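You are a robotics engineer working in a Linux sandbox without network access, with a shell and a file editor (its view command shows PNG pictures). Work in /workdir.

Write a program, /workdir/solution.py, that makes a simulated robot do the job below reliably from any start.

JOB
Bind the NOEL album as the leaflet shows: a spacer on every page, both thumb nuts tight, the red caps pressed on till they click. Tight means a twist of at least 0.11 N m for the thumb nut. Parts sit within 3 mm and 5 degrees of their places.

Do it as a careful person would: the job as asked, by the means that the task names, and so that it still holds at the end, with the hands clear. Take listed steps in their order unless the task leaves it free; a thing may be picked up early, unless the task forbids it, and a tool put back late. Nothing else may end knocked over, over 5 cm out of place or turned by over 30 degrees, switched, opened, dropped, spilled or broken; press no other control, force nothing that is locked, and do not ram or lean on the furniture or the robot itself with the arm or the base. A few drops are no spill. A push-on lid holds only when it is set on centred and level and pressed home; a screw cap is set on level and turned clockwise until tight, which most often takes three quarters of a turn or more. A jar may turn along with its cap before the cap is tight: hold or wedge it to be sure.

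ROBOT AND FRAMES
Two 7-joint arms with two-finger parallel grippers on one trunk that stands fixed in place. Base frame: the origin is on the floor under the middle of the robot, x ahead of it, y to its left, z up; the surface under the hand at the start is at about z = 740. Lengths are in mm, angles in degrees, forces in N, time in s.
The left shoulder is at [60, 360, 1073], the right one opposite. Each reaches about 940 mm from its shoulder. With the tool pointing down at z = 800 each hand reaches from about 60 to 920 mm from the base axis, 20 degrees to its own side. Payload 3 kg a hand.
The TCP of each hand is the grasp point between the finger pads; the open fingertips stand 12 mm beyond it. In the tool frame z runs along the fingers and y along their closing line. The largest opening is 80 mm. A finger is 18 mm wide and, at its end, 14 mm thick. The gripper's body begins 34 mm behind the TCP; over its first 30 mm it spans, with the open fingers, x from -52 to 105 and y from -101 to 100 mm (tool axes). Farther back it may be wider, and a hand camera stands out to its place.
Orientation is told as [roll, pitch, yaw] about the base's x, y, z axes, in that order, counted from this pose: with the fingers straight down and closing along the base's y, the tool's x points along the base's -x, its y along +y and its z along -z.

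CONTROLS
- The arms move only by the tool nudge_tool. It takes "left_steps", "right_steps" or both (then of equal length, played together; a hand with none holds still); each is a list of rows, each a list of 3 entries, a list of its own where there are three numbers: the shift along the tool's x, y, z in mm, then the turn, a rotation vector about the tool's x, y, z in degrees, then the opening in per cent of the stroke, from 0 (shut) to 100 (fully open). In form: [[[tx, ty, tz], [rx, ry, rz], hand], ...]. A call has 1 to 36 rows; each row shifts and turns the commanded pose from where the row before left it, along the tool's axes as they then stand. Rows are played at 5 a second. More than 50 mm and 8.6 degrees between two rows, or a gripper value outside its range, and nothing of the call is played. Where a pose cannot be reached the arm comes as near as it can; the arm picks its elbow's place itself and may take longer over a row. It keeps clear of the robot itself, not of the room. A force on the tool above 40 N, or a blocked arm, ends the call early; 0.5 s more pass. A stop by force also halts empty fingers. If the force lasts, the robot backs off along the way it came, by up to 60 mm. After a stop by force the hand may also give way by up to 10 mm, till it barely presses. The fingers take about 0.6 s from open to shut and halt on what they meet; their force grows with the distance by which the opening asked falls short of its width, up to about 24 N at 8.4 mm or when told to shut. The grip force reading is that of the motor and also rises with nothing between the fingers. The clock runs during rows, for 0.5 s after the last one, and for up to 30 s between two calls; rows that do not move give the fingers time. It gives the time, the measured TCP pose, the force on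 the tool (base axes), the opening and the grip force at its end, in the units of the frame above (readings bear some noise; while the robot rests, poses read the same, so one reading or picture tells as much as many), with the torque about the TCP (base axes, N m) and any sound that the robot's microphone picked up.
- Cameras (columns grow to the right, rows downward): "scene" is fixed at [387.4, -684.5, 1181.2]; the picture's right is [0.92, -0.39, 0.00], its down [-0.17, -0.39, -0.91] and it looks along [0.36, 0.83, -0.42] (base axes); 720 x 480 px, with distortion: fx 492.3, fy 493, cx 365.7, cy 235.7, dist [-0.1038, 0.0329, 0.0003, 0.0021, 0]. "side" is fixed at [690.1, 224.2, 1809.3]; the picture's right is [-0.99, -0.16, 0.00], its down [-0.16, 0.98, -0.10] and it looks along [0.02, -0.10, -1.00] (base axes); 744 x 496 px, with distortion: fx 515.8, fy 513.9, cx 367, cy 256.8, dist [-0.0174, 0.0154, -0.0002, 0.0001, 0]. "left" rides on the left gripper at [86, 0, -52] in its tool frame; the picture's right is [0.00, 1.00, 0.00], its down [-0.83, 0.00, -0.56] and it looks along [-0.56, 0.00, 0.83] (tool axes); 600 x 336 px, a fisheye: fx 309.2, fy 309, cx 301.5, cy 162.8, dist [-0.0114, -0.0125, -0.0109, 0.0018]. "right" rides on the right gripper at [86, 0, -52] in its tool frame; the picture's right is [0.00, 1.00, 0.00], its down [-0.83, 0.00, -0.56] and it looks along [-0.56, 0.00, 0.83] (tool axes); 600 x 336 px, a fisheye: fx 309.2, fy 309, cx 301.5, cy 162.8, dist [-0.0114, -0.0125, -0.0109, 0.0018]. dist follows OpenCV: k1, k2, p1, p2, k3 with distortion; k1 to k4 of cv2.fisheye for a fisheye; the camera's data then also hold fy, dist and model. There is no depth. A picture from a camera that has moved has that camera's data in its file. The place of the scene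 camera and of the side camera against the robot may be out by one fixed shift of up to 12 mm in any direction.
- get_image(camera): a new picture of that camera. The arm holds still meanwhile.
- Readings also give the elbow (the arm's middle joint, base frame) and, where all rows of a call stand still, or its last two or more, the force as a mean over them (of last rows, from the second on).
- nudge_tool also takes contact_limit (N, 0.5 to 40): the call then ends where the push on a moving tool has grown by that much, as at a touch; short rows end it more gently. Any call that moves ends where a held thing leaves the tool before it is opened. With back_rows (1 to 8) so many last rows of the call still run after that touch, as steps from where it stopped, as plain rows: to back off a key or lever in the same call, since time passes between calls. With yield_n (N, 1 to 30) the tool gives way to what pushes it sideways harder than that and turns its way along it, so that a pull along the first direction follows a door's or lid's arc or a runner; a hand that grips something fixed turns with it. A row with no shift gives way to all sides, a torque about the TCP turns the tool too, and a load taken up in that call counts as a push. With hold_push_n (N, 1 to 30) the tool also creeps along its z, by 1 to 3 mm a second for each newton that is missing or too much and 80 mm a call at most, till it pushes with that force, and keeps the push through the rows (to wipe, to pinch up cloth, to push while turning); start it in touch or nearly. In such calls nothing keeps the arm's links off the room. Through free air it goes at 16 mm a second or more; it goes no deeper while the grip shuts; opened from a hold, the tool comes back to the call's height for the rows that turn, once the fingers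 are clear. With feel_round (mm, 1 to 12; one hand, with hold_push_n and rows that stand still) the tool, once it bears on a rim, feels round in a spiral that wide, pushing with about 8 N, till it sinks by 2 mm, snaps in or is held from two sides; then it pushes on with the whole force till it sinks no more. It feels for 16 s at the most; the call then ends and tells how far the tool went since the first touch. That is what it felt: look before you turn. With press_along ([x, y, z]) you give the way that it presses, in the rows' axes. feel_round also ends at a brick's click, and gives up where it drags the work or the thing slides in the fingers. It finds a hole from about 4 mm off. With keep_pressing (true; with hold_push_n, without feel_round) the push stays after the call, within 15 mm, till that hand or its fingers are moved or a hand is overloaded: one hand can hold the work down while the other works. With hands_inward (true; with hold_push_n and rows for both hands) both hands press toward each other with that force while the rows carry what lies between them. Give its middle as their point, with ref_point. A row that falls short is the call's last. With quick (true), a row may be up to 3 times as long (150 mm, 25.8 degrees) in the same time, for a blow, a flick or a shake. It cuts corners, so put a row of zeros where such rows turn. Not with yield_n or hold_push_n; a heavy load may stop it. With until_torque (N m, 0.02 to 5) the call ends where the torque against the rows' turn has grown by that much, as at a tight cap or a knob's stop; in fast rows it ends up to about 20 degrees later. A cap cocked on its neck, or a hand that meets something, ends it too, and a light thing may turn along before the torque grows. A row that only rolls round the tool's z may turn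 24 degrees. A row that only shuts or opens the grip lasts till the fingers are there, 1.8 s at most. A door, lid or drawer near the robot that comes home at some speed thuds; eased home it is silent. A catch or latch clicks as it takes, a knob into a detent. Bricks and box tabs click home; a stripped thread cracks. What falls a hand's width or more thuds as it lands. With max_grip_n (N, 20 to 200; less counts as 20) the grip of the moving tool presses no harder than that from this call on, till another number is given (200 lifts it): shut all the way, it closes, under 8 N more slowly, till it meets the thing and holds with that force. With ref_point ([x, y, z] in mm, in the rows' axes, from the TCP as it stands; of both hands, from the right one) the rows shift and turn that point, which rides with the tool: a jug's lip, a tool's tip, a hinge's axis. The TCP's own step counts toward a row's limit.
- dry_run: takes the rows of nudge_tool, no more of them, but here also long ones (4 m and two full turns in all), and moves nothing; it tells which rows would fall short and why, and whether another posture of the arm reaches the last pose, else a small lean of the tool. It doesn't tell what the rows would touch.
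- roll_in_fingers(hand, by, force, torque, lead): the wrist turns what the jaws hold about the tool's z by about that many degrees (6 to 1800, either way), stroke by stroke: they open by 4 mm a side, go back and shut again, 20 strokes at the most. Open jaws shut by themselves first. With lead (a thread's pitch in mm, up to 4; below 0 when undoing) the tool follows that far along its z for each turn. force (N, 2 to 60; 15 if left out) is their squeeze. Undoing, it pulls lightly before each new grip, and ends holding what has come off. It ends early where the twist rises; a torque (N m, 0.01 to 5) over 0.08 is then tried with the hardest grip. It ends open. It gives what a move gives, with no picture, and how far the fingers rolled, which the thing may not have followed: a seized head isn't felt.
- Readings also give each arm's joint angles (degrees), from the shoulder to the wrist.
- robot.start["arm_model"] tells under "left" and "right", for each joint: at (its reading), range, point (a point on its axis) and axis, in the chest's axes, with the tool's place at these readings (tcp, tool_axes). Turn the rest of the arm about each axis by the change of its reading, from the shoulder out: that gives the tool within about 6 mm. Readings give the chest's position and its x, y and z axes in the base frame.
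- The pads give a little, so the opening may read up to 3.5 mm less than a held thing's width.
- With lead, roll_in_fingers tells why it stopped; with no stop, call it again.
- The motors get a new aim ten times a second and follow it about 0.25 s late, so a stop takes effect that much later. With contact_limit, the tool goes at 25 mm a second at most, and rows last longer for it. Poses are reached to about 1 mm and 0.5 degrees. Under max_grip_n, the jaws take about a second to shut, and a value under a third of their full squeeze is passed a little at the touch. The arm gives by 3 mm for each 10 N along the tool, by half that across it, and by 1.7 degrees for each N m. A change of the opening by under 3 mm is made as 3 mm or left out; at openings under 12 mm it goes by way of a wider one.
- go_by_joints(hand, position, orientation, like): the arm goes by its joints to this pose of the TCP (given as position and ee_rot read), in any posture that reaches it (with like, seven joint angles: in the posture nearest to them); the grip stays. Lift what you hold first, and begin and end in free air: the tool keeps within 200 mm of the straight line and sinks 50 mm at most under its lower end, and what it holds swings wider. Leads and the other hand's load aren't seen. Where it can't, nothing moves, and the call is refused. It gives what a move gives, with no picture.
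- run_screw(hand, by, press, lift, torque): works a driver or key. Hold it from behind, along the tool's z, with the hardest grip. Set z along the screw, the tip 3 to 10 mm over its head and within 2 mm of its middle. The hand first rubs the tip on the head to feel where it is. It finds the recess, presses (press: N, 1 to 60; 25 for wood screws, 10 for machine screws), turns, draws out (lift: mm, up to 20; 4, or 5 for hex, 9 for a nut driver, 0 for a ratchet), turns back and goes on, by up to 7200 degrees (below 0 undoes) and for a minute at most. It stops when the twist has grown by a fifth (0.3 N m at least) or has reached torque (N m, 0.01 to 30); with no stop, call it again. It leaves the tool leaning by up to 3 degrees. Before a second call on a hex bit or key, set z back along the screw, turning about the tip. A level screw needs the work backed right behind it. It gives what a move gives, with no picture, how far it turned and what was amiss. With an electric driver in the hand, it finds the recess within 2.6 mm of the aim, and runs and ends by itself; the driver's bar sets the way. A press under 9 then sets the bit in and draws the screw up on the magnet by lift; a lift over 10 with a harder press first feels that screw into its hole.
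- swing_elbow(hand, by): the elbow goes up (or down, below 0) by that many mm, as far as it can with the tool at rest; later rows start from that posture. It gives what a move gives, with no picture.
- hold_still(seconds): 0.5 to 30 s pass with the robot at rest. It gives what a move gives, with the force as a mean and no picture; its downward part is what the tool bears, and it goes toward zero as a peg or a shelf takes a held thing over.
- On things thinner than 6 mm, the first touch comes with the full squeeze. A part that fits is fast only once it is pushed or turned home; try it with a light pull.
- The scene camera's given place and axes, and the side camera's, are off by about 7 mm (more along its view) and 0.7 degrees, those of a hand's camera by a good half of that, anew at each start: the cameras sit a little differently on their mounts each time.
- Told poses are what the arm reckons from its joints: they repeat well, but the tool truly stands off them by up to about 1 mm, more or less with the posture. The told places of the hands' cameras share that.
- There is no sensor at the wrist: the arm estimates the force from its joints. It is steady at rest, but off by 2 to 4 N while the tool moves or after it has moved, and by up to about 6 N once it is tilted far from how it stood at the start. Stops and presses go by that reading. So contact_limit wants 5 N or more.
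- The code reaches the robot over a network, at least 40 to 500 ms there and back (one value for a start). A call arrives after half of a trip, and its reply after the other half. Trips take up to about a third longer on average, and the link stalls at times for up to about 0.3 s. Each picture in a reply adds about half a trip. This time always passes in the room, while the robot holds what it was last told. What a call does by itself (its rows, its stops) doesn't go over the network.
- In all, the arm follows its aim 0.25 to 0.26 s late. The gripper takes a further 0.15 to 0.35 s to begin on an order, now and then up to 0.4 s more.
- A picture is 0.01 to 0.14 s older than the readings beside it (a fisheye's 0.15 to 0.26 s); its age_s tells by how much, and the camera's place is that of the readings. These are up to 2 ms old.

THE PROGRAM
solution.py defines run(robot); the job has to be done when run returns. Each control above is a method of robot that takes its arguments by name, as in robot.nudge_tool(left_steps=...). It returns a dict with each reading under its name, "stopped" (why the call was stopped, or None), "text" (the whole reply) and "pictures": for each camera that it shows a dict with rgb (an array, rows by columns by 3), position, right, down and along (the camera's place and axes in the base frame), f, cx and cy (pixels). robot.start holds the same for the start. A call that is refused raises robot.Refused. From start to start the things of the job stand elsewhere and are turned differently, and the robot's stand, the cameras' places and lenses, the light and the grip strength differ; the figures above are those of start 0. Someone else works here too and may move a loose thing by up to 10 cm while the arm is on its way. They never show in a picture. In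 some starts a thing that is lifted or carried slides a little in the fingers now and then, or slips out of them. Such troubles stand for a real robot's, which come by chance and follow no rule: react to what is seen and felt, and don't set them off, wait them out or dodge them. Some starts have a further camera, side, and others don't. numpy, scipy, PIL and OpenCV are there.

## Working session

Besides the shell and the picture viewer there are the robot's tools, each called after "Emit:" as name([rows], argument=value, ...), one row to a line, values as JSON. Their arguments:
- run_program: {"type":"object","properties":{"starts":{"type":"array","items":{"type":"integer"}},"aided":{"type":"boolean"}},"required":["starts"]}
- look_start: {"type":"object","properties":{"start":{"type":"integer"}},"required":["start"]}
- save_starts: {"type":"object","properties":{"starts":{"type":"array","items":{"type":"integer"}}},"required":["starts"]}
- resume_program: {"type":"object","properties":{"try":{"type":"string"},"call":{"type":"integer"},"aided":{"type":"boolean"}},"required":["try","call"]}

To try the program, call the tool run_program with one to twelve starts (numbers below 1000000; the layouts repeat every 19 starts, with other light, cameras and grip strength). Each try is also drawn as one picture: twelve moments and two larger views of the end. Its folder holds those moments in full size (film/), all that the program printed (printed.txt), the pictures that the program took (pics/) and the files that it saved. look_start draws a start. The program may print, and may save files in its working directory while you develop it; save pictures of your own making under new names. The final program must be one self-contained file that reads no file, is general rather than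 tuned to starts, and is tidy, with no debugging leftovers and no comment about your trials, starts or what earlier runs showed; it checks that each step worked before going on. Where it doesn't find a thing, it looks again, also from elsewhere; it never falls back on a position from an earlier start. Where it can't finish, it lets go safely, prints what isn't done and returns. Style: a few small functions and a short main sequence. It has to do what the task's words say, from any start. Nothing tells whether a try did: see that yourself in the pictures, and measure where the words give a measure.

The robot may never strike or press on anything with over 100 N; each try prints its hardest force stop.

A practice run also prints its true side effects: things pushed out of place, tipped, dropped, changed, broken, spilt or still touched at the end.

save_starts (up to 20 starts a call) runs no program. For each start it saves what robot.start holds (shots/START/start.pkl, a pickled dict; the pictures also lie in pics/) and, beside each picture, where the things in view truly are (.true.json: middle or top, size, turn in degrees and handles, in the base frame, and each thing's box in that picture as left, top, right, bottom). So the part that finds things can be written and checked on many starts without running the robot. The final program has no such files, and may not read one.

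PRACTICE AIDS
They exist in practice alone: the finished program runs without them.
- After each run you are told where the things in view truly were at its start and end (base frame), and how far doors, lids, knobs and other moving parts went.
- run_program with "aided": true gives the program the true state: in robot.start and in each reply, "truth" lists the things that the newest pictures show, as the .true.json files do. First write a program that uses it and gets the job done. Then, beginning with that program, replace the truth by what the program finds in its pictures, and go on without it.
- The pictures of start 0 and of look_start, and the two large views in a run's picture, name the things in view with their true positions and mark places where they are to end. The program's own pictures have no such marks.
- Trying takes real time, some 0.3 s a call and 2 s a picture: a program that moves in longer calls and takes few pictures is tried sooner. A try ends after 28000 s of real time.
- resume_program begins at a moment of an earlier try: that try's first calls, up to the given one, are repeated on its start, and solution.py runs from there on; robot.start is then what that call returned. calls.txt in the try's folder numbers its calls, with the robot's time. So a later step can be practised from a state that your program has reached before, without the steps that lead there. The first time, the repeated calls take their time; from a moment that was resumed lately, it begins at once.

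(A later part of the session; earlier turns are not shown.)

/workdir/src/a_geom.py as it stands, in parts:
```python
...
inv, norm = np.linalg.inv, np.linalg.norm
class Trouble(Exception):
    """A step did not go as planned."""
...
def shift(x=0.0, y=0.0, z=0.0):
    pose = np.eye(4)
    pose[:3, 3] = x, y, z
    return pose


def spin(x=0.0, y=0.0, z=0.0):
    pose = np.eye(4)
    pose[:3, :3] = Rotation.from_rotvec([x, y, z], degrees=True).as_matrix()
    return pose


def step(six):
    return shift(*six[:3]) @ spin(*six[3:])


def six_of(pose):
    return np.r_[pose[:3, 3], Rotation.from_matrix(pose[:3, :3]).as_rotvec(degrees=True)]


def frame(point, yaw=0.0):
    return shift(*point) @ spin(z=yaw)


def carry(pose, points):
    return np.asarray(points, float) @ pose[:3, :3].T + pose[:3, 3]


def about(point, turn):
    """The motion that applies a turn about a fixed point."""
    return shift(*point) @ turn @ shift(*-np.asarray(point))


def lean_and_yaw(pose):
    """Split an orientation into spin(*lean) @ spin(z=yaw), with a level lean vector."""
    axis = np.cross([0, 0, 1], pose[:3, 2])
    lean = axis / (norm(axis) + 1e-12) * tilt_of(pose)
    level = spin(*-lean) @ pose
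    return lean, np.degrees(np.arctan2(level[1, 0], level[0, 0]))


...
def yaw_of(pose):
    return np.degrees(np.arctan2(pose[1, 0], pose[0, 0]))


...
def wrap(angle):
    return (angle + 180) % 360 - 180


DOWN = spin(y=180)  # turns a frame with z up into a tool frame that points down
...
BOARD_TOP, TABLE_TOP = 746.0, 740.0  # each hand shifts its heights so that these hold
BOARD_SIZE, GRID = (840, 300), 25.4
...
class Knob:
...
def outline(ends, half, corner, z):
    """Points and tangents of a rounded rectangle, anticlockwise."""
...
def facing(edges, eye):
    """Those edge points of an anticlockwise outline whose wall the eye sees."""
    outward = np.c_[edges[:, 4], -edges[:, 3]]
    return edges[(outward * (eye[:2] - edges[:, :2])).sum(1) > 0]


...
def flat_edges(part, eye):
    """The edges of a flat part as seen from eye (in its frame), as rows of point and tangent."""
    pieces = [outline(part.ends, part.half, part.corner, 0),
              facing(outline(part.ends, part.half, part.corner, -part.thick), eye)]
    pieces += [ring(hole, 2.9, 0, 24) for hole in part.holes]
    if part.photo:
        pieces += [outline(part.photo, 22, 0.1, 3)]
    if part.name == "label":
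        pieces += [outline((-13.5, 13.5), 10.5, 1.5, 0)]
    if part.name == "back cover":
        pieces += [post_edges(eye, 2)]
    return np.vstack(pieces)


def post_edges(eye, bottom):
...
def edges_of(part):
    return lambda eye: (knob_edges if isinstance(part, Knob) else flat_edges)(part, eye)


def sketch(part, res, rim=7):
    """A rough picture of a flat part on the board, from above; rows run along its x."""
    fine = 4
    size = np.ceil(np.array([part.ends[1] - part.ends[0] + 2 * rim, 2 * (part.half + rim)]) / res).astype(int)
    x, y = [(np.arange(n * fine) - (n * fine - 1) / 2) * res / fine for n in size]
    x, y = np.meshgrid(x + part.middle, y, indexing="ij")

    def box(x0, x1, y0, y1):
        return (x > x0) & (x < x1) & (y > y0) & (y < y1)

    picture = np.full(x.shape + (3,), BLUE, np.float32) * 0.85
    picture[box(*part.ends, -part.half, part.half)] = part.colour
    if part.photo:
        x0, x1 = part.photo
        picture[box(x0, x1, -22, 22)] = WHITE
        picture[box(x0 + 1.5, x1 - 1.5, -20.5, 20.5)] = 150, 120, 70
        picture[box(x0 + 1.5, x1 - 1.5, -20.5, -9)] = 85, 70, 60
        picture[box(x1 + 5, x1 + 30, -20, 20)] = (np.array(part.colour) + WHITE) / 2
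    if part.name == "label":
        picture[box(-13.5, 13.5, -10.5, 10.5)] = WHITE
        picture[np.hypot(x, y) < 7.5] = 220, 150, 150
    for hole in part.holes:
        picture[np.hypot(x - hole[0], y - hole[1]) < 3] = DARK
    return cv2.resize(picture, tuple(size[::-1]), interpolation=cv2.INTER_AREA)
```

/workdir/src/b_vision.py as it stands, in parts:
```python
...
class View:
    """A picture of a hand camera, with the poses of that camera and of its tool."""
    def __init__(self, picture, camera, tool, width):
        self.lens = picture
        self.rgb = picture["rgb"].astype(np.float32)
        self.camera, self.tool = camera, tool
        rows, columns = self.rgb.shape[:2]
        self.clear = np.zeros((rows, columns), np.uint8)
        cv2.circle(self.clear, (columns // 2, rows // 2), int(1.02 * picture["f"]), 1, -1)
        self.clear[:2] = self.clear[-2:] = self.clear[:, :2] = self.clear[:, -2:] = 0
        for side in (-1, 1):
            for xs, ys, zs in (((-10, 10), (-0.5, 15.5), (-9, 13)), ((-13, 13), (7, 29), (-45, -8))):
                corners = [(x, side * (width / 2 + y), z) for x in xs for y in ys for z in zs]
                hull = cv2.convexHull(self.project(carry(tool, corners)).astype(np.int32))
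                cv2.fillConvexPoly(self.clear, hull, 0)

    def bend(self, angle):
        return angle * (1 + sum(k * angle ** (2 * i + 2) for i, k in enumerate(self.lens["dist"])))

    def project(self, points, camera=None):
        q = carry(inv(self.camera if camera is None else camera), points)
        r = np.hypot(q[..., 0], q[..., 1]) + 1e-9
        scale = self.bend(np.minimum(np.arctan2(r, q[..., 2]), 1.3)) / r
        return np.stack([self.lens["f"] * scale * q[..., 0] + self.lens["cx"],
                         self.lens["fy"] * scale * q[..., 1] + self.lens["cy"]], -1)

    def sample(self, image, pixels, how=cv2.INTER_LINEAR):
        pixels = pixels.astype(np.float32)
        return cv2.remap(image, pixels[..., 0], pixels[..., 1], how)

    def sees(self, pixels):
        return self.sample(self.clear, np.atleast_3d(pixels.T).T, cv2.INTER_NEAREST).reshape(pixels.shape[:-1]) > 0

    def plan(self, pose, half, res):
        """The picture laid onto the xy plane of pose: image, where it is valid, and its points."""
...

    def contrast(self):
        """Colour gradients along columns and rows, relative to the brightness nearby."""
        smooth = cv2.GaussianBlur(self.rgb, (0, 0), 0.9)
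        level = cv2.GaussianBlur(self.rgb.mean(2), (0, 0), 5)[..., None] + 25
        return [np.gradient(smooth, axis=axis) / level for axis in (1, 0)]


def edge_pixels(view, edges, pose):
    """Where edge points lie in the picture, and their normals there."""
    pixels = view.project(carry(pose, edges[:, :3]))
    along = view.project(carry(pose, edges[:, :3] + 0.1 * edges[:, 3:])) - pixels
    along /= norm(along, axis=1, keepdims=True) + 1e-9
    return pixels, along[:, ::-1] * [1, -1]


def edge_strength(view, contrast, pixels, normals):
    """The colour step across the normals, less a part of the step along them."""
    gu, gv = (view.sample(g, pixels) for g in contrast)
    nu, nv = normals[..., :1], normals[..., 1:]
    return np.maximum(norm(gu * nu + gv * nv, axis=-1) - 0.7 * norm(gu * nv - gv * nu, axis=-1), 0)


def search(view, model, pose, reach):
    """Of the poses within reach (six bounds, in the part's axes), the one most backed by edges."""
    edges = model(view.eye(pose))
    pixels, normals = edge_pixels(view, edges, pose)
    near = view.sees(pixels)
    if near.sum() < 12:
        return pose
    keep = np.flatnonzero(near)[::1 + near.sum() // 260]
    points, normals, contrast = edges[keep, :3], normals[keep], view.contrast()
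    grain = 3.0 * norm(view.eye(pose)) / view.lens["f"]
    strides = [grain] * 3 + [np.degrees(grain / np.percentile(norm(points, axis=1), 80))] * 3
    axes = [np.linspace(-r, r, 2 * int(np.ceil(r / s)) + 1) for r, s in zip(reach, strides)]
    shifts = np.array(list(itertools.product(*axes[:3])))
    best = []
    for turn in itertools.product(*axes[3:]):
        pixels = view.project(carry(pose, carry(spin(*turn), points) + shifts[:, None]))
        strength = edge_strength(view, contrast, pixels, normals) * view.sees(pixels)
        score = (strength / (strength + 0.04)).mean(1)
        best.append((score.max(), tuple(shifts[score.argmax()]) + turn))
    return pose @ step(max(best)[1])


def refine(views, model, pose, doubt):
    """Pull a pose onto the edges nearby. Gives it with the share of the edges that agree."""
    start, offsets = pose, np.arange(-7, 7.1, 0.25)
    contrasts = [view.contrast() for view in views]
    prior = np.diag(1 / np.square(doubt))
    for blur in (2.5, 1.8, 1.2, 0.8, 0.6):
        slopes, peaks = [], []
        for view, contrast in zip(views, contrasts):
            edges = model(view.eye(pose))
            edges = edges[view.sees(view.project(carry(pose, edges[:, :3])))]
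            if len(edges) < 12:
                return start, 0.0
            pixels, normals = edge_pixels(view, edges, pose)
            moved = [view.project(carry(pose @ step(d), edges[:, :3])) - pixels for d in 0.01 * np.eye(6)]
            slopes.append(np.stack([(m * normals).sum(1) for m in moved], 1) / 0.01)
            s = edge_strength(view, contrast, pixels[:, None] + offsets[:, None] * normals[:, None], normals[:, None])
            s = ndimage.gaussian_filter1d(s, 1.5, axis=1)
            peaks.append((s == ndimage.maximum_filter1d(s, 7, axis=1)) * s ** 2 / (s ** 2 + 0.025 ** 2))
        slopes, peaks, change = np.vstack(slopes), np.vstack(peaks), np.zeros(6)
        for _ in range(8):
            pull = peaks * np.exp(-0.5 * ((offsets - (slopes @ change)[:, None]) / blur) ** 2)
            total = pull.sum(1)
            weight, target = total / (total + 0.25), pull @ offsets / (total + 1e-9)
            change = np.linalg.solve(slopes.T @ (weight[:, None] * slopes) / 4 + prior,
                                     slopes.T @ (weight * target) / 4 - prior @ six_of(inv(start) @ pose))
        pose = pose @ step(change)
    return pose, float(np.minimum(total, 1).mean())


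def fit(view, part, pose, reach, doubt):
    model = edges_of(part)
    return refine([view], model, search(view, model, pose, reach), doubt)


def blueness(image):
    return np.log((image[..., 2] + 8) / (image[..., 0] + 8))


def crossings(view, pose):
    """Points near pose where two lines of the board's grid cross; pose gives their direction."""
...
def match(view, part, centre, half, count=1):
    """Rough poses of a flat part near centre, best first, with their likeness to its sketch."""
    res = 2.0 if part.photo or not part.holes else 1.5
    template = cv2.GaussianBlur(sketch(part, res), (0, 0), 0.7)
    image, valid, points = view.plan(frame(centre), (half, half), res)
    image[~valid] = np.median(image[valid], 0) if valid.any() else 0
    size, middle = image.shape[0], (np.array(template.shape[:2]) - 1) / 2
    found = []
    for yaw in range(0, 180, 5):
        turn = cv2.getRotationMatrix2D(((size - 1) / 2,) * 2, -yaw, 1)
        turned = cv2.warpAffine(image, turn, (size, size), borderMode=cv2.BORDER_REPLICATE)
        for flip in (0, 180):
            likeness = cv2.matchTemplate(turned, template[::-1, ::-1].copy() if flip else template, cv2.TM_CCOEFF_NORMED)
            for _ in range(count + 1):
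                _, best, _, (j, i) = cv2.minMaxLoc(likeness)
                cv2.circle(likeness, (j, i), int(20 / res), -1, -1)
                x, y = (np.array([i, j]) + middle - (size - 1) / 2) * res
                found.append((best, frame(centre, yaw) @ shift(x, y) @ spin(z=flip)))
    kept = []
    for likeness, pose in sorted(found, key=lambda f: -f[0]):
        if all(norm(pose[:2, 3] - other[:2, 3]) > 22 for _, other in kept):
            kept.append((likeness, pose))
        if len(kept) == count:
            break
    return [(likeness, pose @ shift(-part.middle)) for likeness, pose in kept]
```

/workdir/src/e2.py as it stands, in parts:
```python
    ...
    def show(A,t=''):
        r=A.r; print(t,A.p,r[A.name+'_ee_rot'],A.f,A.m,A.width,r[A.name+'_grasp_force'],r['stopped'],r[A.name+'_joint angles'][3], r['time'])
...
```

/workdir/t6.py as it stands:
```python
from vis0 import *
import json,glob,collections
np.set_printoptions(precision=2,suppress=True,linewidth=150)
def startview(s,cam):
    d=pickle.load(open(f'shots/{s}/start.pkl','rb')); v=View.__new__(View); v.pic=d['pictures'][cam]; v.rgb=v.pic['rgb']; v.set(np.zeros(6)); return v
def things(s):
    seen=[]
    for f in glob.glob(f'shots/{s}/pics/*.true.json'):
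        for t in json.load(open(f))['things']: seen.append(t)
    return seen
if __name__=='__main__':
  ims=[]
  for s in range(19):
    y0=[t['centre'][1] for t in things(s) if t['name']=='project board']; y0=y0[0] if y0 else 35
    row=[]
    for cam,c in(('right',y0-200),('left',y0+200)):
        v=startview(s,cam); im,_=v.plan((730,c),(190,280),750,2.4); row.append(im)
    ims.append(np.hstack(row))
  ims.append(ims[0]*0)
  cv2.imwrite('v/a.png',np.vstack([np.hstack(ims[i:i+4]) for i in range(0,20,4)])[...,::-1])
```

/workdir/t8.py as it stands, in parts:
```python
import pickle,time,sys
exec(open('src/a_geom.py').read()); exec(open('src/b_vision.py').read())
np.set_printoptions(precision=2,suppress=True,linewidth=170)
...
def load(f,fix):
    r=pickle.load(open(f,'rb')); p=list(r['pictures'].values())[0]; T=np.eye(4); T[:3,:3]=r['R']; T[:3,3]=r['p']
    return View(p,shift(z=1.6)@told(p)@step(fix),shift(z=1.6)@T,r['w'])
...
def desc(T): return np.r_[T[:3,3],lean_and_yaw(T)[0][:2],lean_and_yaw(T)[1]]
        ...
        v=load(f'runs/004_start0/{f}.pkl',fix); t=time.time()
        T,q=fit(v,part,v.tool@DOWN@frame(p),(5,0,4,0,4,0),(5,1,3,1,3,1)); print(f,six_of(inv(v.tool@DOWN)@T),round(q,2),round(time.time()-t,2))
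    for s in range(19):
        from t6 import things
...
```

View /workdir/v/a.png

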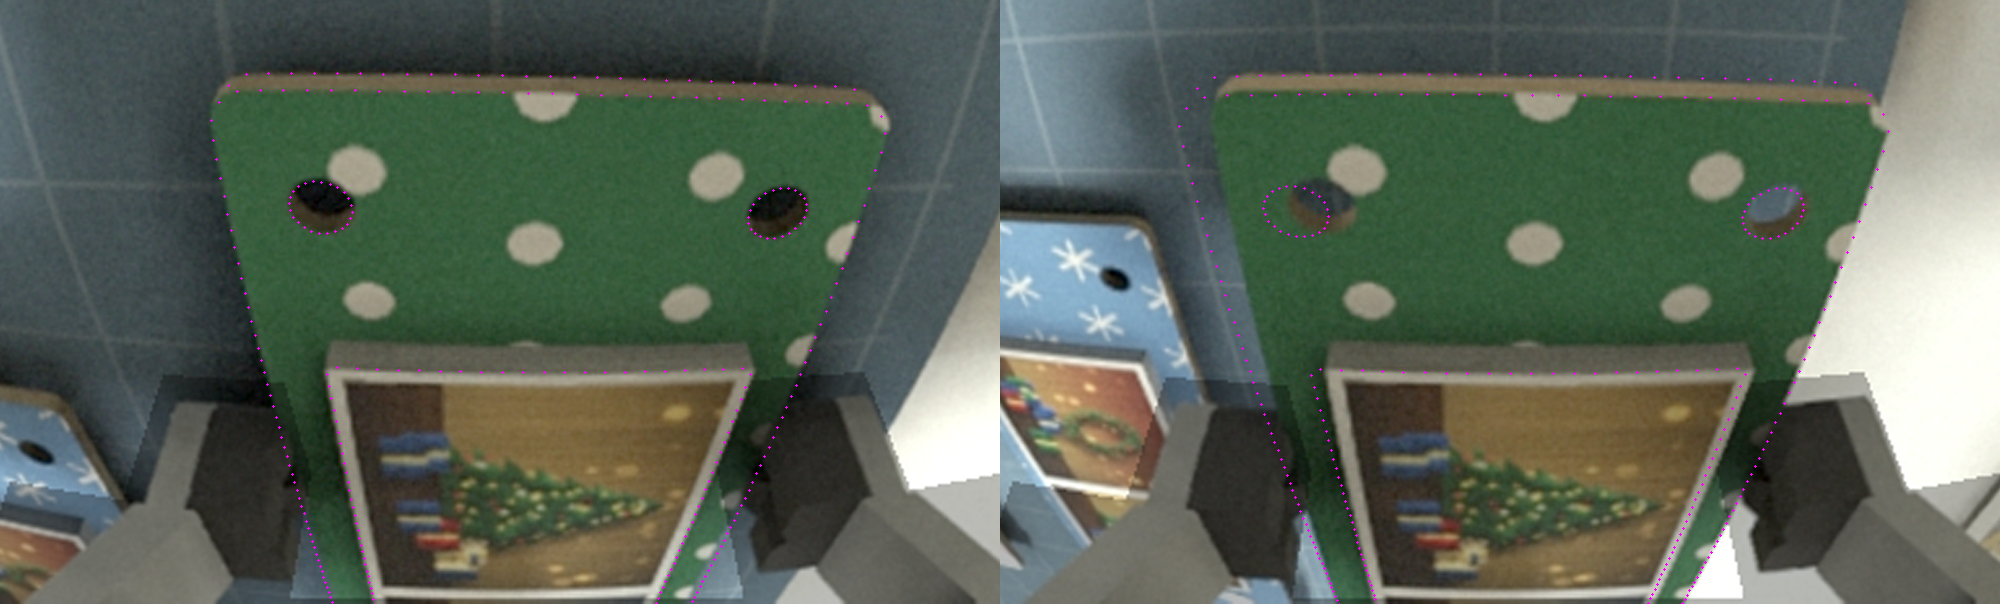

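```bash
cd /workdir; python3 - <<'E'
s=open('src/b_vision.py').read()
a=s.index('def search('); b=s.index('def refine(')
s=s[:a]+'''def search(view, model, pose, reach, count=5):
    """Of the poses within reach (six bounds, in the part's axes), those most backed by edges."""
    edges = model(view.eye(pose))
    pixels, normals = edge_pixels(view, edges, pose)
    near = view.sees(pixels)
    if near.sum() < 12:
        return [pose]
    keep = np.flatnonzero(near)[::1 + near.sum() // 260]
    points, normals, contrast = edges[keep, :3], normals[keep], view.contrast(1.5)
    grain = 3.0 * norm(view.eye(pose)) / view.lens["f"]
    strides = [grain] * 3 + [np.degrees(grain / np.percentile(norm(points, axis=1), 70))] * 3
    axes = [np.linspace(-r, r, 2 * int(np.ceil(r / s)) + 1) for r, s in zip(reach, strides)]
    shifts, scores = np.array(list(itertools.product(*axes[:3]))), []
    for turn in itertools.product(*axes[3:]):
        pixels = view.project(carry(pose, carry(spin(*turn), points) + shifts[:, None]))
        strength = edge_strength(view, contrast, pixels, normals) * view.sees(pixels)
        scores.append((strength / (strength + 0.03)).mean(1))
    scores = np.array(scores).T.reshape([len(axis) for axis in axes])
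    tops = np.argwhere(scores == ndimage.maximum_filter(scores, 3))
    tops = tops[np.argsort(-scores[tuple(tops.T)])[:count]]
    return [pose @ step([axis[i] for axis, i in zip(axes, top)]) for top in tops]


'''+s[b:]
s=s.replace('''    def contrast(self):
        """Colour gradients along columns and rows, relative to the brightness nearby."""
        smooth = cv2.GaussianBlur(self.rgb, (0, 0), 0.9)
        level = cv2.GaussianBlur(self.rgb.mean(2), (0, 0), 5)[..., None] + 25
        return [np.gradient(smooth, axis=axis) / level for axis in (1, 0)]
''','''    def contrast(self, blur):
        """Colour gradients along columns and rows, relative to the brightness nearby."""
        if blur not in self.gradients:
            smooth = cv2.GaussianBlur(self.rgb, (0, 0), blur)
            level = cv2.GaussianBlur(self.rgb.mean(2), (0, 0), 5)[..., None] + 25
            self.gradients[blur] = [np.gradient(smooth, axis=axis) / level for axis in (1, 0)]
        return self.gradients[blur]
''').replace("self.camera, self.tool = camera, tool","self.camera, self.tool, self.gradients = camera, tool, {}").replace("view.contrast() for","view.contrast(0.9) for")
s=s.replace("    return pose, float(np.minimum(total, 1).mean())","""    agree = peaks * np.exp(-0.5 * (offsets - (slopes @ change)[:, None]) ** 2)
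    return pose, float(agree.max(1).mean())""")
s=s.replace('''    model = edges_of(part)
    return refine([view], model, search(view, model, pose, reach), doubt)''','''    model = edges_of(part)
    return max((refine([view], model, guess, doubt) for guess in search(view, model, pose, reach)),
               key=lambda result: result[1])''')
s=s.replace("template = cv2.GaussianBlur(sketch(part, res), (0, 0), 0.7)","template = cv2.GaussianBlur(sketch(part, res, 7 if part.holes else 14), (0, 0), 0.7)")
open('src/b_vision.py','w').write(s)
s=open('src/a_geom.py').read()
s=s.replace("pieces += [outline(part.photo, 22, 0.1, 3)]","pieces += [outline(part.photo, 22, 0.1, 3), facing(outline(part.photo, 22, 0.1, 0), eye)]")
s=s.replace('''    for hole in part.holes:
        picture[''','''    if part.name == "back cover":
        x, y = np.abs(x - part.middle), np.abs(y)
        picture[box(71, 101, 30.5, 40.5) | box(116.5, 126.5, -1, 13.5)] = 225, 180, 115
    for hole in part.holes:
        picture[''').replace("rim=7","rim")
open('src/a_geom.py','w').write(s)
E
sed -i 's/(5,0,4,0,4,0)/(5,1.5,4,0,4,0)/; s/for s in range(19):/for s in range(0):/' t8.py; python3 t8.py
cat > src/c_hand.py <<'E'

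# ------------------------------------------------------------------ the hands

ARM, WRIST, OFFSET = 719.4, 207.0, 88.0  # shoulder to wrist; wrist to TCP along and across the tool
FINGER = 12.0                            # the fingertips stand this far beyond the TCP


class Hand:
    """One arm with its gripper and its camera."""

    def __init__(self, robot, name):
        self.robot, self.name = robot, name
        self.side = 1 if name == "left" else -1
        self.shoulder = np.add(robot.start["chest position"], robot.start["arm_model"][name]["point"][0])
        self.mount, self.rise = np.eye(4), 0.0
        self.opening, self.roll = 80.0, 0.0
        self.read(robot.start)

    def read(self, reply):
        self.reply = reply
        pose = shift(*reply[self.name + "_position"])
        pose[:3, :3] = Rotation.from_euler("xyz", reply[self.name + "_ee_rot"], degrees=True).as_matrix()
        self.pose = shift(z=self.rise) @ pose @ DOWN
        self.width = reply[self.name + "_width"]
        self.force = np.array(reply[self.name + "_force"])
        return reply["stopped"]

    def view(self, picture):
        camera = shift(*picture["position"])
        camera[:3, :3] = Rotation.from_matrix(np.c_[picture["right"], picture["down"], picture["along"]]).as_matrix()
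        return View(picture, shift(z=self.rise) @ camera @ self.mount, self.pose, self.width)

    def look(self):
        return self.view(self.robot.get_image(camera=self.name)["pictures"][self.name])

    def heading(self, point):
        """The direction from the shoulder to a point."""
        return np.degrees(np.arctan2(point[1] - self.shoulder[1], point[0] - self.shoulder[0]))

    def twist(self, pose):
        """How far the last joint stands from the middle of its range, which is 164 either way."""
        return wrap(lean_and_yaw(pose @ DOWN)[1] - self.heading(pose[:3, 3]) + 45 * self.side)

    def slack(self, pose):
        """By how much the arm is longer than this pose needs."""
        to_shoulder = self.shoulder + [0, 0, self.rise] - carry(pose, [0, 0, -WRIST])
        along = to_shoulder @ pose[:3, 2]
        return ARM - np.hypot(along, np.sqrt(to_shoulder @ to_shoulder - along ** 2) - OFFSET)

    def can(self, pose):
        return self.slack(pose) >= 6 and abs(self.twist(pose)) <= 156

    def leaning(self, pose, pivot=None, most=12.0):
        """The pose, leant about the pivot toward the shoulder as far as the arm's length asks."""
        pivot = pose[:3, 3] if pivot is None else pivot
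        axis = carry(spin(z=self.heading(pivot)), [0, -1, 0])
        for angle in np.arange(0, most + 0.1, 0.25):
            leant = about(pivot, spin(*axis * angle)) @ pose
            if self.slack(leant) >= 6:
                break
        return leant

    def path(self, start, goal, pace):
        """Poses on a straight line, turning the way that the wrist allows."""
        (lean0, yaw0), (lean1, _) = lean_and_yaw(start @ DOWN), lean_and_yaw(goal @ DOWN)
        turn = (self.twist(goal) + self.heading(goal[:3, 3])) - (self.twist(start) + self.heading(start[:3, 3]))
        way = goal[:3, 3] - start[:3, 3]
        count = int(np.ceil(max(norm(way) / pace, np.hypot(turn, norm(lean1 - lean0)) / 7.5, 1e-6)))
        shares = np.arange(1, count + 1) / count
        if count > 2:
            shares = np.r_[0.4 / count, shares[:-1], 1 - 0.4 / count, 1]
        return [shift(*start[:3, 3] + s * way) @ spin(*lean0 + s * (lean1 - lean0)) @ spin(z=yaw0 + s * turn) @ DOWN
                for s in shares]

    def play(self, poses, **options):
        """Run through the poses. Gives the reason if that ended early."""
        poses = [self.pose] + list(poses)
        sixes = [six_of(inv(a) @ b).round(3).tolist() for a, b in zip(poses, poses[1:])]
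        rows = [[six[:3], six[3:], self.opening / 0.8] for six in sixes]
        for i in range(0, len(rows), 36):
            if self.read(self.robot.nudge_tool(**{self.name + "_steps": rows[i:i + 36]}, **options)):
                break
        return self.reply["stopped"]

    def move(self, *goals, pace=40.0, rest=0, **options):
        poses = [self.pose]
        for goal in goals:
            poses += self.path(poses[-1], goal, pace)
        return self.play(poses[1:] + poses[-1:] * rest, **options)

    def travel(self, goal, height, pace=40.0):
        """Go to the goal by way of a height, and come to rest there."""
        ends = [shift(z=max(0, height - pose[2, 3])) @ pose for pose in (self.pose, goal)]
        way = [pose for pose, end in zip(ends, (self.pose, goal)) if pose[2, 3] > end[2, 3] + 1]
        return self.move(*way, goal, pace=pace, rest=2)

    def settle(self, point, target, within=0.3):
        """Shift until a point that rides with the tool stands at the target."""
        for _ in range(5):
            miss = target - carry(self.pose, point)
            if norm(miss[:2]) < within and abs(miss[2]) < 2 * within:
                break
            self.move(shift(*miss) @ self.pose, rest=1)

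    def grip(self, opening):
        self.opening = float(np.clip(opening, 0, 80))
        return self.play([self.pose])

    def park(self):
        self.travel(frame((560, 420 * self.side, 900), -30 * self.side) @ DOWN, 850)


def find_board(views):
    """The middle of the blue board, turned along its length."""
    votes = 0
    for view in views:
        image, valid, points = view.plan(frame((750, 0, BOARD_TOP)), (400, 800), 4)
        blue = blueness(cv2.blur(image, (3, 3)))
        limit = np.mean(np.percentile(blue[valid], [50, 95]))
        votes = votes + valid * np.where(blue > limit, 1.0, -0.6) / (norm(points - view.camera[:3, 3], axis=2) / 400) ** 2
    best = []
    for yaw in range(-135, -44, 3):
        shape = cv2.boxPoints(((120, 120), (BOARD_SIZE[1] / 4, BOARD_SIZE[0] / 4), -yaw))
        kernel = cv2.fillConvexPoly(np.zeros((241, 241), np.float32), shape.astype(np.int32), 1)
        score = cv2.filter2D(np.clip(votes, -1, 1).astype(np.float32), -1, kernel, borderType=cv2.BORDER_CONSTANT)
        best.append((score.max(), tuple(points.reshape(-1, 3)[score.argmax()]), yaw))
    return frame(*max(best)[1:])


def calibrate(hand, spot):
    """Find the camera's true seat on the hand, and the board's height, from the grid around spot."""
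    sightings, lattice, guess = [], spot, np.zeros(12)

    def misses(x):
        return np.concatenate([(view.project(carry(lattice @ step(x[6:]), nodes), view.camera @ step(x[:6])) - pixels).ravel()
                               for view, nodes, pixels in sightings] + [x * [0.1, 0.1, 0.1, 1, 1, 1, 0, 0, 0.02, 3, 3, 0]])

    for turn, pitch in ((0, 0), (45, 25), (90, 0), (135, -10), (170, 25)):
        goal = frame(spot[:3, 3] + [0, 0, 85], hand.heading(spot[:3, 3]) - hand.side * turn) @ spin(y=pitch) @ DOWN
        hand.travel(goal, 830)
        told = hand.look()
        view = View(told.lens, told.camera @ step(guess[:6]), told.tool, hand.width)
        points = crossings(view, lattice @ step(guess[6:]))
        if len(points) < 8:
            continue
        if not sightings:
            lattice = first_lattice(view, points, lattice)
        pixels = view.project(points)
        local = carry(inv(lattice @ step(guess[6:])), view.onto(pixels, (lattice @ step(guess[6:]))[2, 3]))
        phase = np.angle(np.exp(2j * np.pi * local / GRID).mean(0)) * GRID / (2 * np.pi)
        sightings.append((told, np.round((local - phase) / GRID) * GRID * [1, 1, 0], pixels))
        result = optimize.least_squares(misses, guess, loss="cauchy", f_scale=0.7)
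        guess = result.x
    if len(sightings) < 4 or np.median(np.abs(result.fun)) > 0.6:
        raise Trouble(f"the {hand.name} camera could not be calibrated")
    hand.mount = hand.mount @ step(guess[:6])
    hand.rise += BOARD_TOP - (lattice @ step(guess[6:]))[2, 3]
    hand.read(hand.reply)
    return yaw_of(lattice @ step(guess[6:]))


def first_lattice(view, points, rough):
    """The grid's height, direction and one of its crossings, from the steps between crossings."""
    steps = (points[:, None] - points)[..., :2].reshape(-1, 2)
    steps = steps[np.abs(norm(steps, axis=1) / GRID - 1) < 0.22]
    if len(steps) < 8:
        raise Trouble("the board's grid is not in view")
    eye = view.camera[:3, 3]
    points = eye + (points - eye) * GRID / np.median(norm(steps, axis=1))
    yaw = yaw_of(rough) + np.median(wrap(4 * (np.degrees(np.arctan2(steps[:, 1], steps[:, 0])) - yaw_of(rough)))) / 4
    pose = frame(points.mean(0), yaw)
    phase = np.angle(np.exp(2j * np.pi * carry(inv(pose), points) / GRID).mean(0))
    return pose @ shift(*phase[:2] * GRID / (2 * np.pi))

E
python3 - <<'E'
s=open('/workdir/src/b_vision.py').read()
s=s.replace('''    def sample(self''','''    def onto(self, pixels, height):
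        """The points at a height that these pixels show."""
        xy = (np.asarray(pixels, float) - [self.lens["cx"], self.lens["cy"]]) / [self.lens["f"], self.lens["fy"]]
        bent = angle = norm(xy, axis=-1, keepdims=True) + 1e-9
        for _ in range(6):
            angle = angle * bent / self.bend(angle)
        rays = np.concatenate([xy / bent * np.sin(angle), np.cos(angle)], -1) @ self.camera[:3, :3].T
        return self.camera[:3, 3] + rays * (height - self.camera[2, 3]) / rays[..., 2:]

    def sample(self''')
open('/workdir/src/b_vision.py','w').write(s)
E
cat > t10.py <<'E'
from t8 import *
from t6 import things
exec(open('src/c_hand.py').read())
class Rb: pass
for s in range(19):
    rb=Rb(); rb.start=pickle.load(open(f'shots/{s}/start.pkl','rb'))
    H=[Hand(rb,n) for n in('left','right')]; t=time.time()
    print(s,desc(find_board([h.view(rb.start['pictures'][h.name]) for h in H]))[[0,1,5]],[t['centre'][1] for t in things(s) if t['name']=='project board'][:1],round(time.time()-t,1),end=' | ')
E
python3 t10.py
```

```text
003_start0/L2 [840.69 523.04 755.15  -0.03  -0.14 -89.98] 0.71 0.3
003_start0/L3 [655.21 423.73 756.33  -0.15  -0.   -90.11] 0.94 0.15
003_start0/L4 [680.   225.76 757.65   0.21   0.16 -89.84] 0.86 0.12
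004_start0/S0 [680.08 226.12 756.99  -0.12   0.11 -90.06] 0.95 0.12
004_start0/G0 [840.47 522.58 755.76  -0.36   0.16 -89.96] 0.75 0.2
004_start0/P0 [810.47 239.76 747.98  -0.16   0.19 -89.89] 0.8 0.16
004_start0/P1 [810.28 239.49 747.51  -0.23   0.11 -90.  ] 0.76 0.15
004_start0/P2 [810.46 239.41 747.59  -0.18   0.19 -89.99] 0.84 0.21
004_start0/P3 [810.2  239.57 747.71  -0.11  -0.07 -89.85] 0.79 0.22
004_start0/P4 [810.4  238.9  747.44  -0.28   0.1  -90.11] 0.81 0.18
004_start0/P5 [810.88 239.98 747.65  -0.31   0.13 -90.12] 0.81 0.21
S1 [-1.49  1.05 -6.61 -0.01 -0.12 -0.02] 0.94 0.16
S2 [-0.98  0.87 -6.32  0.03  0.12 -0.1 ] 0.84 0.15
S3 [-0.84  0.98 -6.14  0.05  0.08 -0.07] 0.85 0.15
G1 [-41.74   1.55  -7.71   0.32  -0.72  -0.76] 0.76 0.4
G2 [-41.89   1.16  -7.96   1.07  -1.1   -0.46] 0.7 0.43
G3 [-41.79   1.    -8.17   0.97  -0.94  -0.45] 0.7 0.38
G4 [-41.78   1.44  -6.94   1.01  -1.09  -0.48] 0.68 0.41
0 [754. 136. -90.] [135.0] 0.2 | 1 [746.  40. -90.] [35.0] 0.2 | 2 [754. 140. -90.] [135.0] 0.2 | 3 [750. 140. -90.] [135.0] 0.2 | 4 [750.  36. -90.] [35.0] 0.2 | 5 [758. -16. -90.] [-15.0] 0.2 | 6 [750.  36. -90.] [35.0] 0.2 | 7 [758.  24. -90.] [35.0] 0.2 | 8 [754.  36. -90.] [35.0] 0.2 | 9 [746.  44. -90.] [] 0.2 | 10 [754. 140. -90.] [135.0] 0.2 | 11 [754.  36. -90.] [35.0] 0.2 | 12 [750.  32. -90.] [35.0] 0.2 | 13 [750.  40. -90.] [35.0] 0.2 | 14 [758.  80. -90.] [85.0] 0.2 | 15 [758.  40. -90.] [35.0] 0.2 | 16 [750.  28. -90.] [35.0] 0.2 | 17 [754.  32. -90.] [35.0] 0.2 | 18 [754. 140. -90.] [135.0] 0.2 | 
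```

```bash
cd /workdir; ls; ls src runs; wc -l src/*.py; cat src/a_geom.py
```

```text
pics
runs
sheet.py
shots
solution.py
src
start0
t1.py
t10.py
t2.py
t3.py
t4.py
t5.py
t6.py
t7.py
t8.py
t9.py
tools_dump.py
v
vis0.py
runs:
002_start0
003_start0
004_start0
005_start0
006_start0

src:
a_geom.py
b_vision.py
base0.py
c_hand.py
e1.py
e2.py
e3.py
e4.py
  242 src/a_geom.py
  188 src/b_vision.py
   36 src/base0.py
  174 src/c_hand.py
   11 src/e1.py
   43 src/e2.py
   23 src/e3.py
    8 src/e4.py
  725 total
"""Bind the NOEL album. Lengths are in mm, angles in degrees, poses are 4x4 matrices."""
import itertools
from dataclasses import dataclass

import cv2
import numpy as np
from scipy import ndimage, optimize
from scipy.spatial.transform import Rotation

inv, norm = np.linalg.inv, np.linalg.norm


class Trouble(Exception):
    """A step did not go as planned."""


# ------------------------------------------------------------------ poses

def shift(x=0.0, y=0.0, z=0.0):
    pose = np.eye(4)
    pose[:3, 3] = x, y, z
    return pose


def spin(x=0.0, y=0.0, z=0.0):
    pose = np.eye(4)
    pose[:3, :3] = Rotation.from_rotvec([x, y, z], degrees=True).as_matrix()
    return pose


def step(six):
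    return shift(*six[:3]) @ spin(*six[3:])


def six_of(pose):
    return np.r_[pose[:3, 3], Rotation.from_matrix(pose[:3, :3]).as_rotvec(degrees=True)]


def frame(point, yaw=0.0):
    return shift(*point) @ spin(z=yaw)


def carry(pose, points):
    return np.asarray(points, float) @ pose[:3, :3].T + pose[:3, 3]


def about(point, turn):
    """The motion that applies a turn about a fixed point."""
    return shift(*point) @ turn @ shift(*-np.asarray(point))


def lean_and_yaw(pose):
    """Split an orientation into spin(*lean) @ spin(z=yaw), with a level lean vector."""
    axis = np.cross([0, 0, 1], pose[:3, 2])
    lean = axis / (norm(axis) + 1e-12) * tilt_of(pose)
    level = spin(*-lean) @ pose
    return lean, np.degrees(np.arctan2(level[1, 0], level[0, 0]))


def tilt_of(pose):
    return np.degrees(np.arccos(np.clip(pose[2, 2], -1, 1)))


def yaw_of(pose):
    return np.degrees(np.arctan2(pose[1, 0], pose[0, 0]))


def levelled(pose):
    return frame(pose[:3, 3], yaw_of(pose))


def wrap(angle):
    return (angle + 180) % 360 - 180


DOWN = spin(y=180)  # turns a frame with z up into a tool frame that points down


# ------------------------------------------------------------------ the kit

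BOARD_TOP, TABLE_TOP = 746.0, 740.0  # each hand shifts its heights so that these hold
BOARD_SIZE, GRID = (840, 300), 25.4
REST = 7.0            # height of the rests on which the flat parts are laid out
PITCH = 21.0          # half the distance between two holes, posts or brads
POST, BRAD = 36.0, 7.0
BLUE, WHITE, DARK = (88, 120, 145), (240, 238, 228), (25, 28, 30)


@dataclass(eq=False)
class Flat:
    """A flat part. Its origin is on its top face between the holes; x runs to the free end."""
    name: str
    ends: tuple
    half: float
    thick: float
    colour: tuple
    corner: float = 4.0
    holes: tuple = ((0, -PITCH), (0, PITCH))
    photo: tuple = None
    pose: np.ndarray = None

    @property
    def middle(self):
        return sum(self.ends) / 2


@dataclass(eq=False)
class Knob:
    """A nut or a cap. Its origin is at its mouth; z runs to the closed end."""
    name: str
    radius: float
    height: float
    pose: np.ndarray = None

    @property
    def centre(self):
        return carry(self.pose, [0, 0, self.height / 2])


def page(letter, length, colour):
    return Flat(f"page {letter}", (-12, length - 12), 30, 3, colour, photo=(18, length - 46))


def make_kit():
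    back = Flat("back cover", (-12, 220), 30, 2, (175, 70, 75), corner=0.1, holes=())
    pages = [page("L", 228, (65, 135, 80)), page("E", 196, (215, 135, 135)),
             page("O", 164, (115, 165, 210)), page("N", 132, (215, 175, 80))]
    spacers = [Flat("spacer", (-12, 12), 30, 4, (220, 190, 140)) for _ in pages]
    cover = Flat("front cover", (-12, 88), 30, 3, (220, 212, 208))
    label = Flat("label", (-29, 29), 14, 2, (215, 185, 100), corner=9,
                 holes=((-PITCH, 0), (PITCH, 0)))
    return back, pages, spacers, cover, label


def ring(centre, radius, z, count):
    """Points and tangents of a level circle."""
    a = (np.arange(count) + 0.5) * 2 * np.pi / count
    return np.c_[centre[0] + radius * np.cos(a), centre[1] + radius * np.sin(a), np.full(count, z),
                 -np.sin(a), np.cos(a), np.zeros(count)]


def line(a, b, spacing=2.0):
    a, b = np.array(a, float), np.array(b, float)
    count = max(1, int(norm(b - a) / spacing))
    points = a + np.outer((np.arange(count) + 0.5) / count, b - a)
    return np.c_[points, np.tile((b - a) / norm(b - a), (count, 1))]


def outline(ends, half, corner, z):
    """Points and tangents of a rounded rectangle, anticlockwise."""
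    (x0, x1), y, r = ends, half, corner
    pieces = [line((x0 + r, -y, z), (x1 - r, -y, z)), line((x1, r - y, z), (x1, y - r, z)),
              line((x1 - r, y, z), (x0 + r, y, z)), line((x0, y - r, z), (x0, r - y, z))]
    count = int(r * 0.8)
    if count:
        for k, centre in enumerate([(x1 - r, y - r), (x0 + r, y - r), (x0 + r, r - y), (x1 - r, r - y)]):
            pieces.append(ring(centre, r, z, 4 * count)[k * count:(k + 1) * count])
    return np.vstack(pieces)


def facing(edges, eye):
    """Those edge points of an anticlockwise outline whose wall the eye sees."""
    outward = np.c_[edges[:, 4], -edges[:, 3]]
    return edges[(outward * (eye[:2] - edges[:, :2])).sum(1) > 0]


def flanks(centre, radius, z0, z1, eye, spacing=1.0):
    """The two lines along which an upright cylinder stands out against its background."""
    to_eye = eye[:2] - centre
    a = np.arctan2(to_eye[1], to_eye[0])
    b = np.arccos(min(1.0, radius / norm(to_eye)))
    feet = [centre + radius * np.array([np.cos(c), np.sin(c)]) for c in (a - b, a + b)]
    return np.vstack([line((*foot, z0), (*foot, z1), spacing) for foot in feet])


def flat_edges(part, eye):
    """The edges of a flat part as seen from eye (in its frame), as rows of point and tangent."""
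    pieces = [outline(part.ends, part.half, part.corner, 0),
              facing(outline(part.ends, part.half, part.corner, -part.thick), eye)]
    pieces += [ring(hole, 2.9, 0, 24) for hole in part.holes]
    if part.photo:
        pieces += [outline(part.photo, 22, 0.1, 3), facing(outline(part.photo, 22, 0.1, 0), eye)]
    if part.name == "label":
        pieces += [outline((-13.5, 13.5), 10.5, 1.5, 0)]
    if part.name == "back cover":
        pieces += [post_edges(eye, 2)]
    return np.vstack(pieces)


def post_edges(eye, bottom):
    pieces = []
    for post in np.array([[0, -PITCH], [0, PITCH]]):
        tip = ring(post, 1.6, POST, 12)
        pieces += [flanks(post, 2.5, bottom, POST - 1.5, eye), facing(tip, 2 * np.r_[post, 0] - eye)]
    return np.vstack(pieces)


def knob_edges(knob, eye):
    r, h, axis = knob.radius, knob.height, np.zeros(2)
    pieces = [flanks(axis, r, 1, h - 1, eye)]
    for z, rim, seen in ((h, h - 0.8, eye[2] > h), (0, 0.8, eye[2] < 0)):
        if seen:
            pieces += [ring(axis, r - 0.9, z, 40)]
        else:
            pieces += [facing(ring(axis, r, rim, 40), eye)]
    if eye[2] < 0:
        pieces += [ring(axis, 3.0, 0, 16)]
    return np.vstack(pieces)


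def edges_of(part):
    return lambda eye: (knob_edges if isinstance(part, Knob) else flat_edges)(part, eye)


def sketch(part, res, rim):
    """A rough picture of a flat part on the board, from above; rows run along its x."""
    fine = 4
    size = np.ceil(np.array([part.ends[1] - part.ends[0] + 2 * rim, 2 * (part.half + rim)]) / res).astype(int)
    x, y = [(np.arange(n * fine) - (n * fine - 1) / 2) * res / fine for n in size]
    x, y = np.meshgrid(x + part.middle, y, indexing="ij")

    def box(x0, x1, y0, y1):
        return (x > x0) & (x < x1) & (y > y0) & (y < y1)

    picture = np.full(x.shape + (3,), BLUE, np.float32) * 0.85
    picture[box(*part.ends, -part.half, part.half)] = part.colour
    if part.photo:
        x0, x1 = part.photo
        picture[box(x0, x1, -22, 22)] = WHITE
        picture[box(x0 + 1.5, x1 - 1.5, -20.5, 20.5)] = 150, 120, 70
        picture[box(x0 + 1.5, x1 - 1.5, -20.5, -9)] = 85, 70, 60
        picture[box(x1 + 5, x1 + 30, -20, 20)] = (np.array(part.colour) + WHITE) / 2
    if part.name == "label":
        picture[box(-13.5, 13.5, -10.5, 10.5)] = WHITE
        picture[np.hypot(x, y) < 7.5] = 220, 150, 150
    if part.name == "back cover":
        x, y = np.abs(x - part.middle), np.abs(y)
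        picture[box(71, 101, 30.5, 40.5) | box(116.5, 126.5, -1, 13.5)] = 225, 180, 115
    for hole in part.holes:
        picture[np.hypot(x - hole[0], y - hole[1]) < 3] = DARK
    return cv2.resize(picture, tuple(size[::-1]), interpolation=cv2.INTER_AREA)
```

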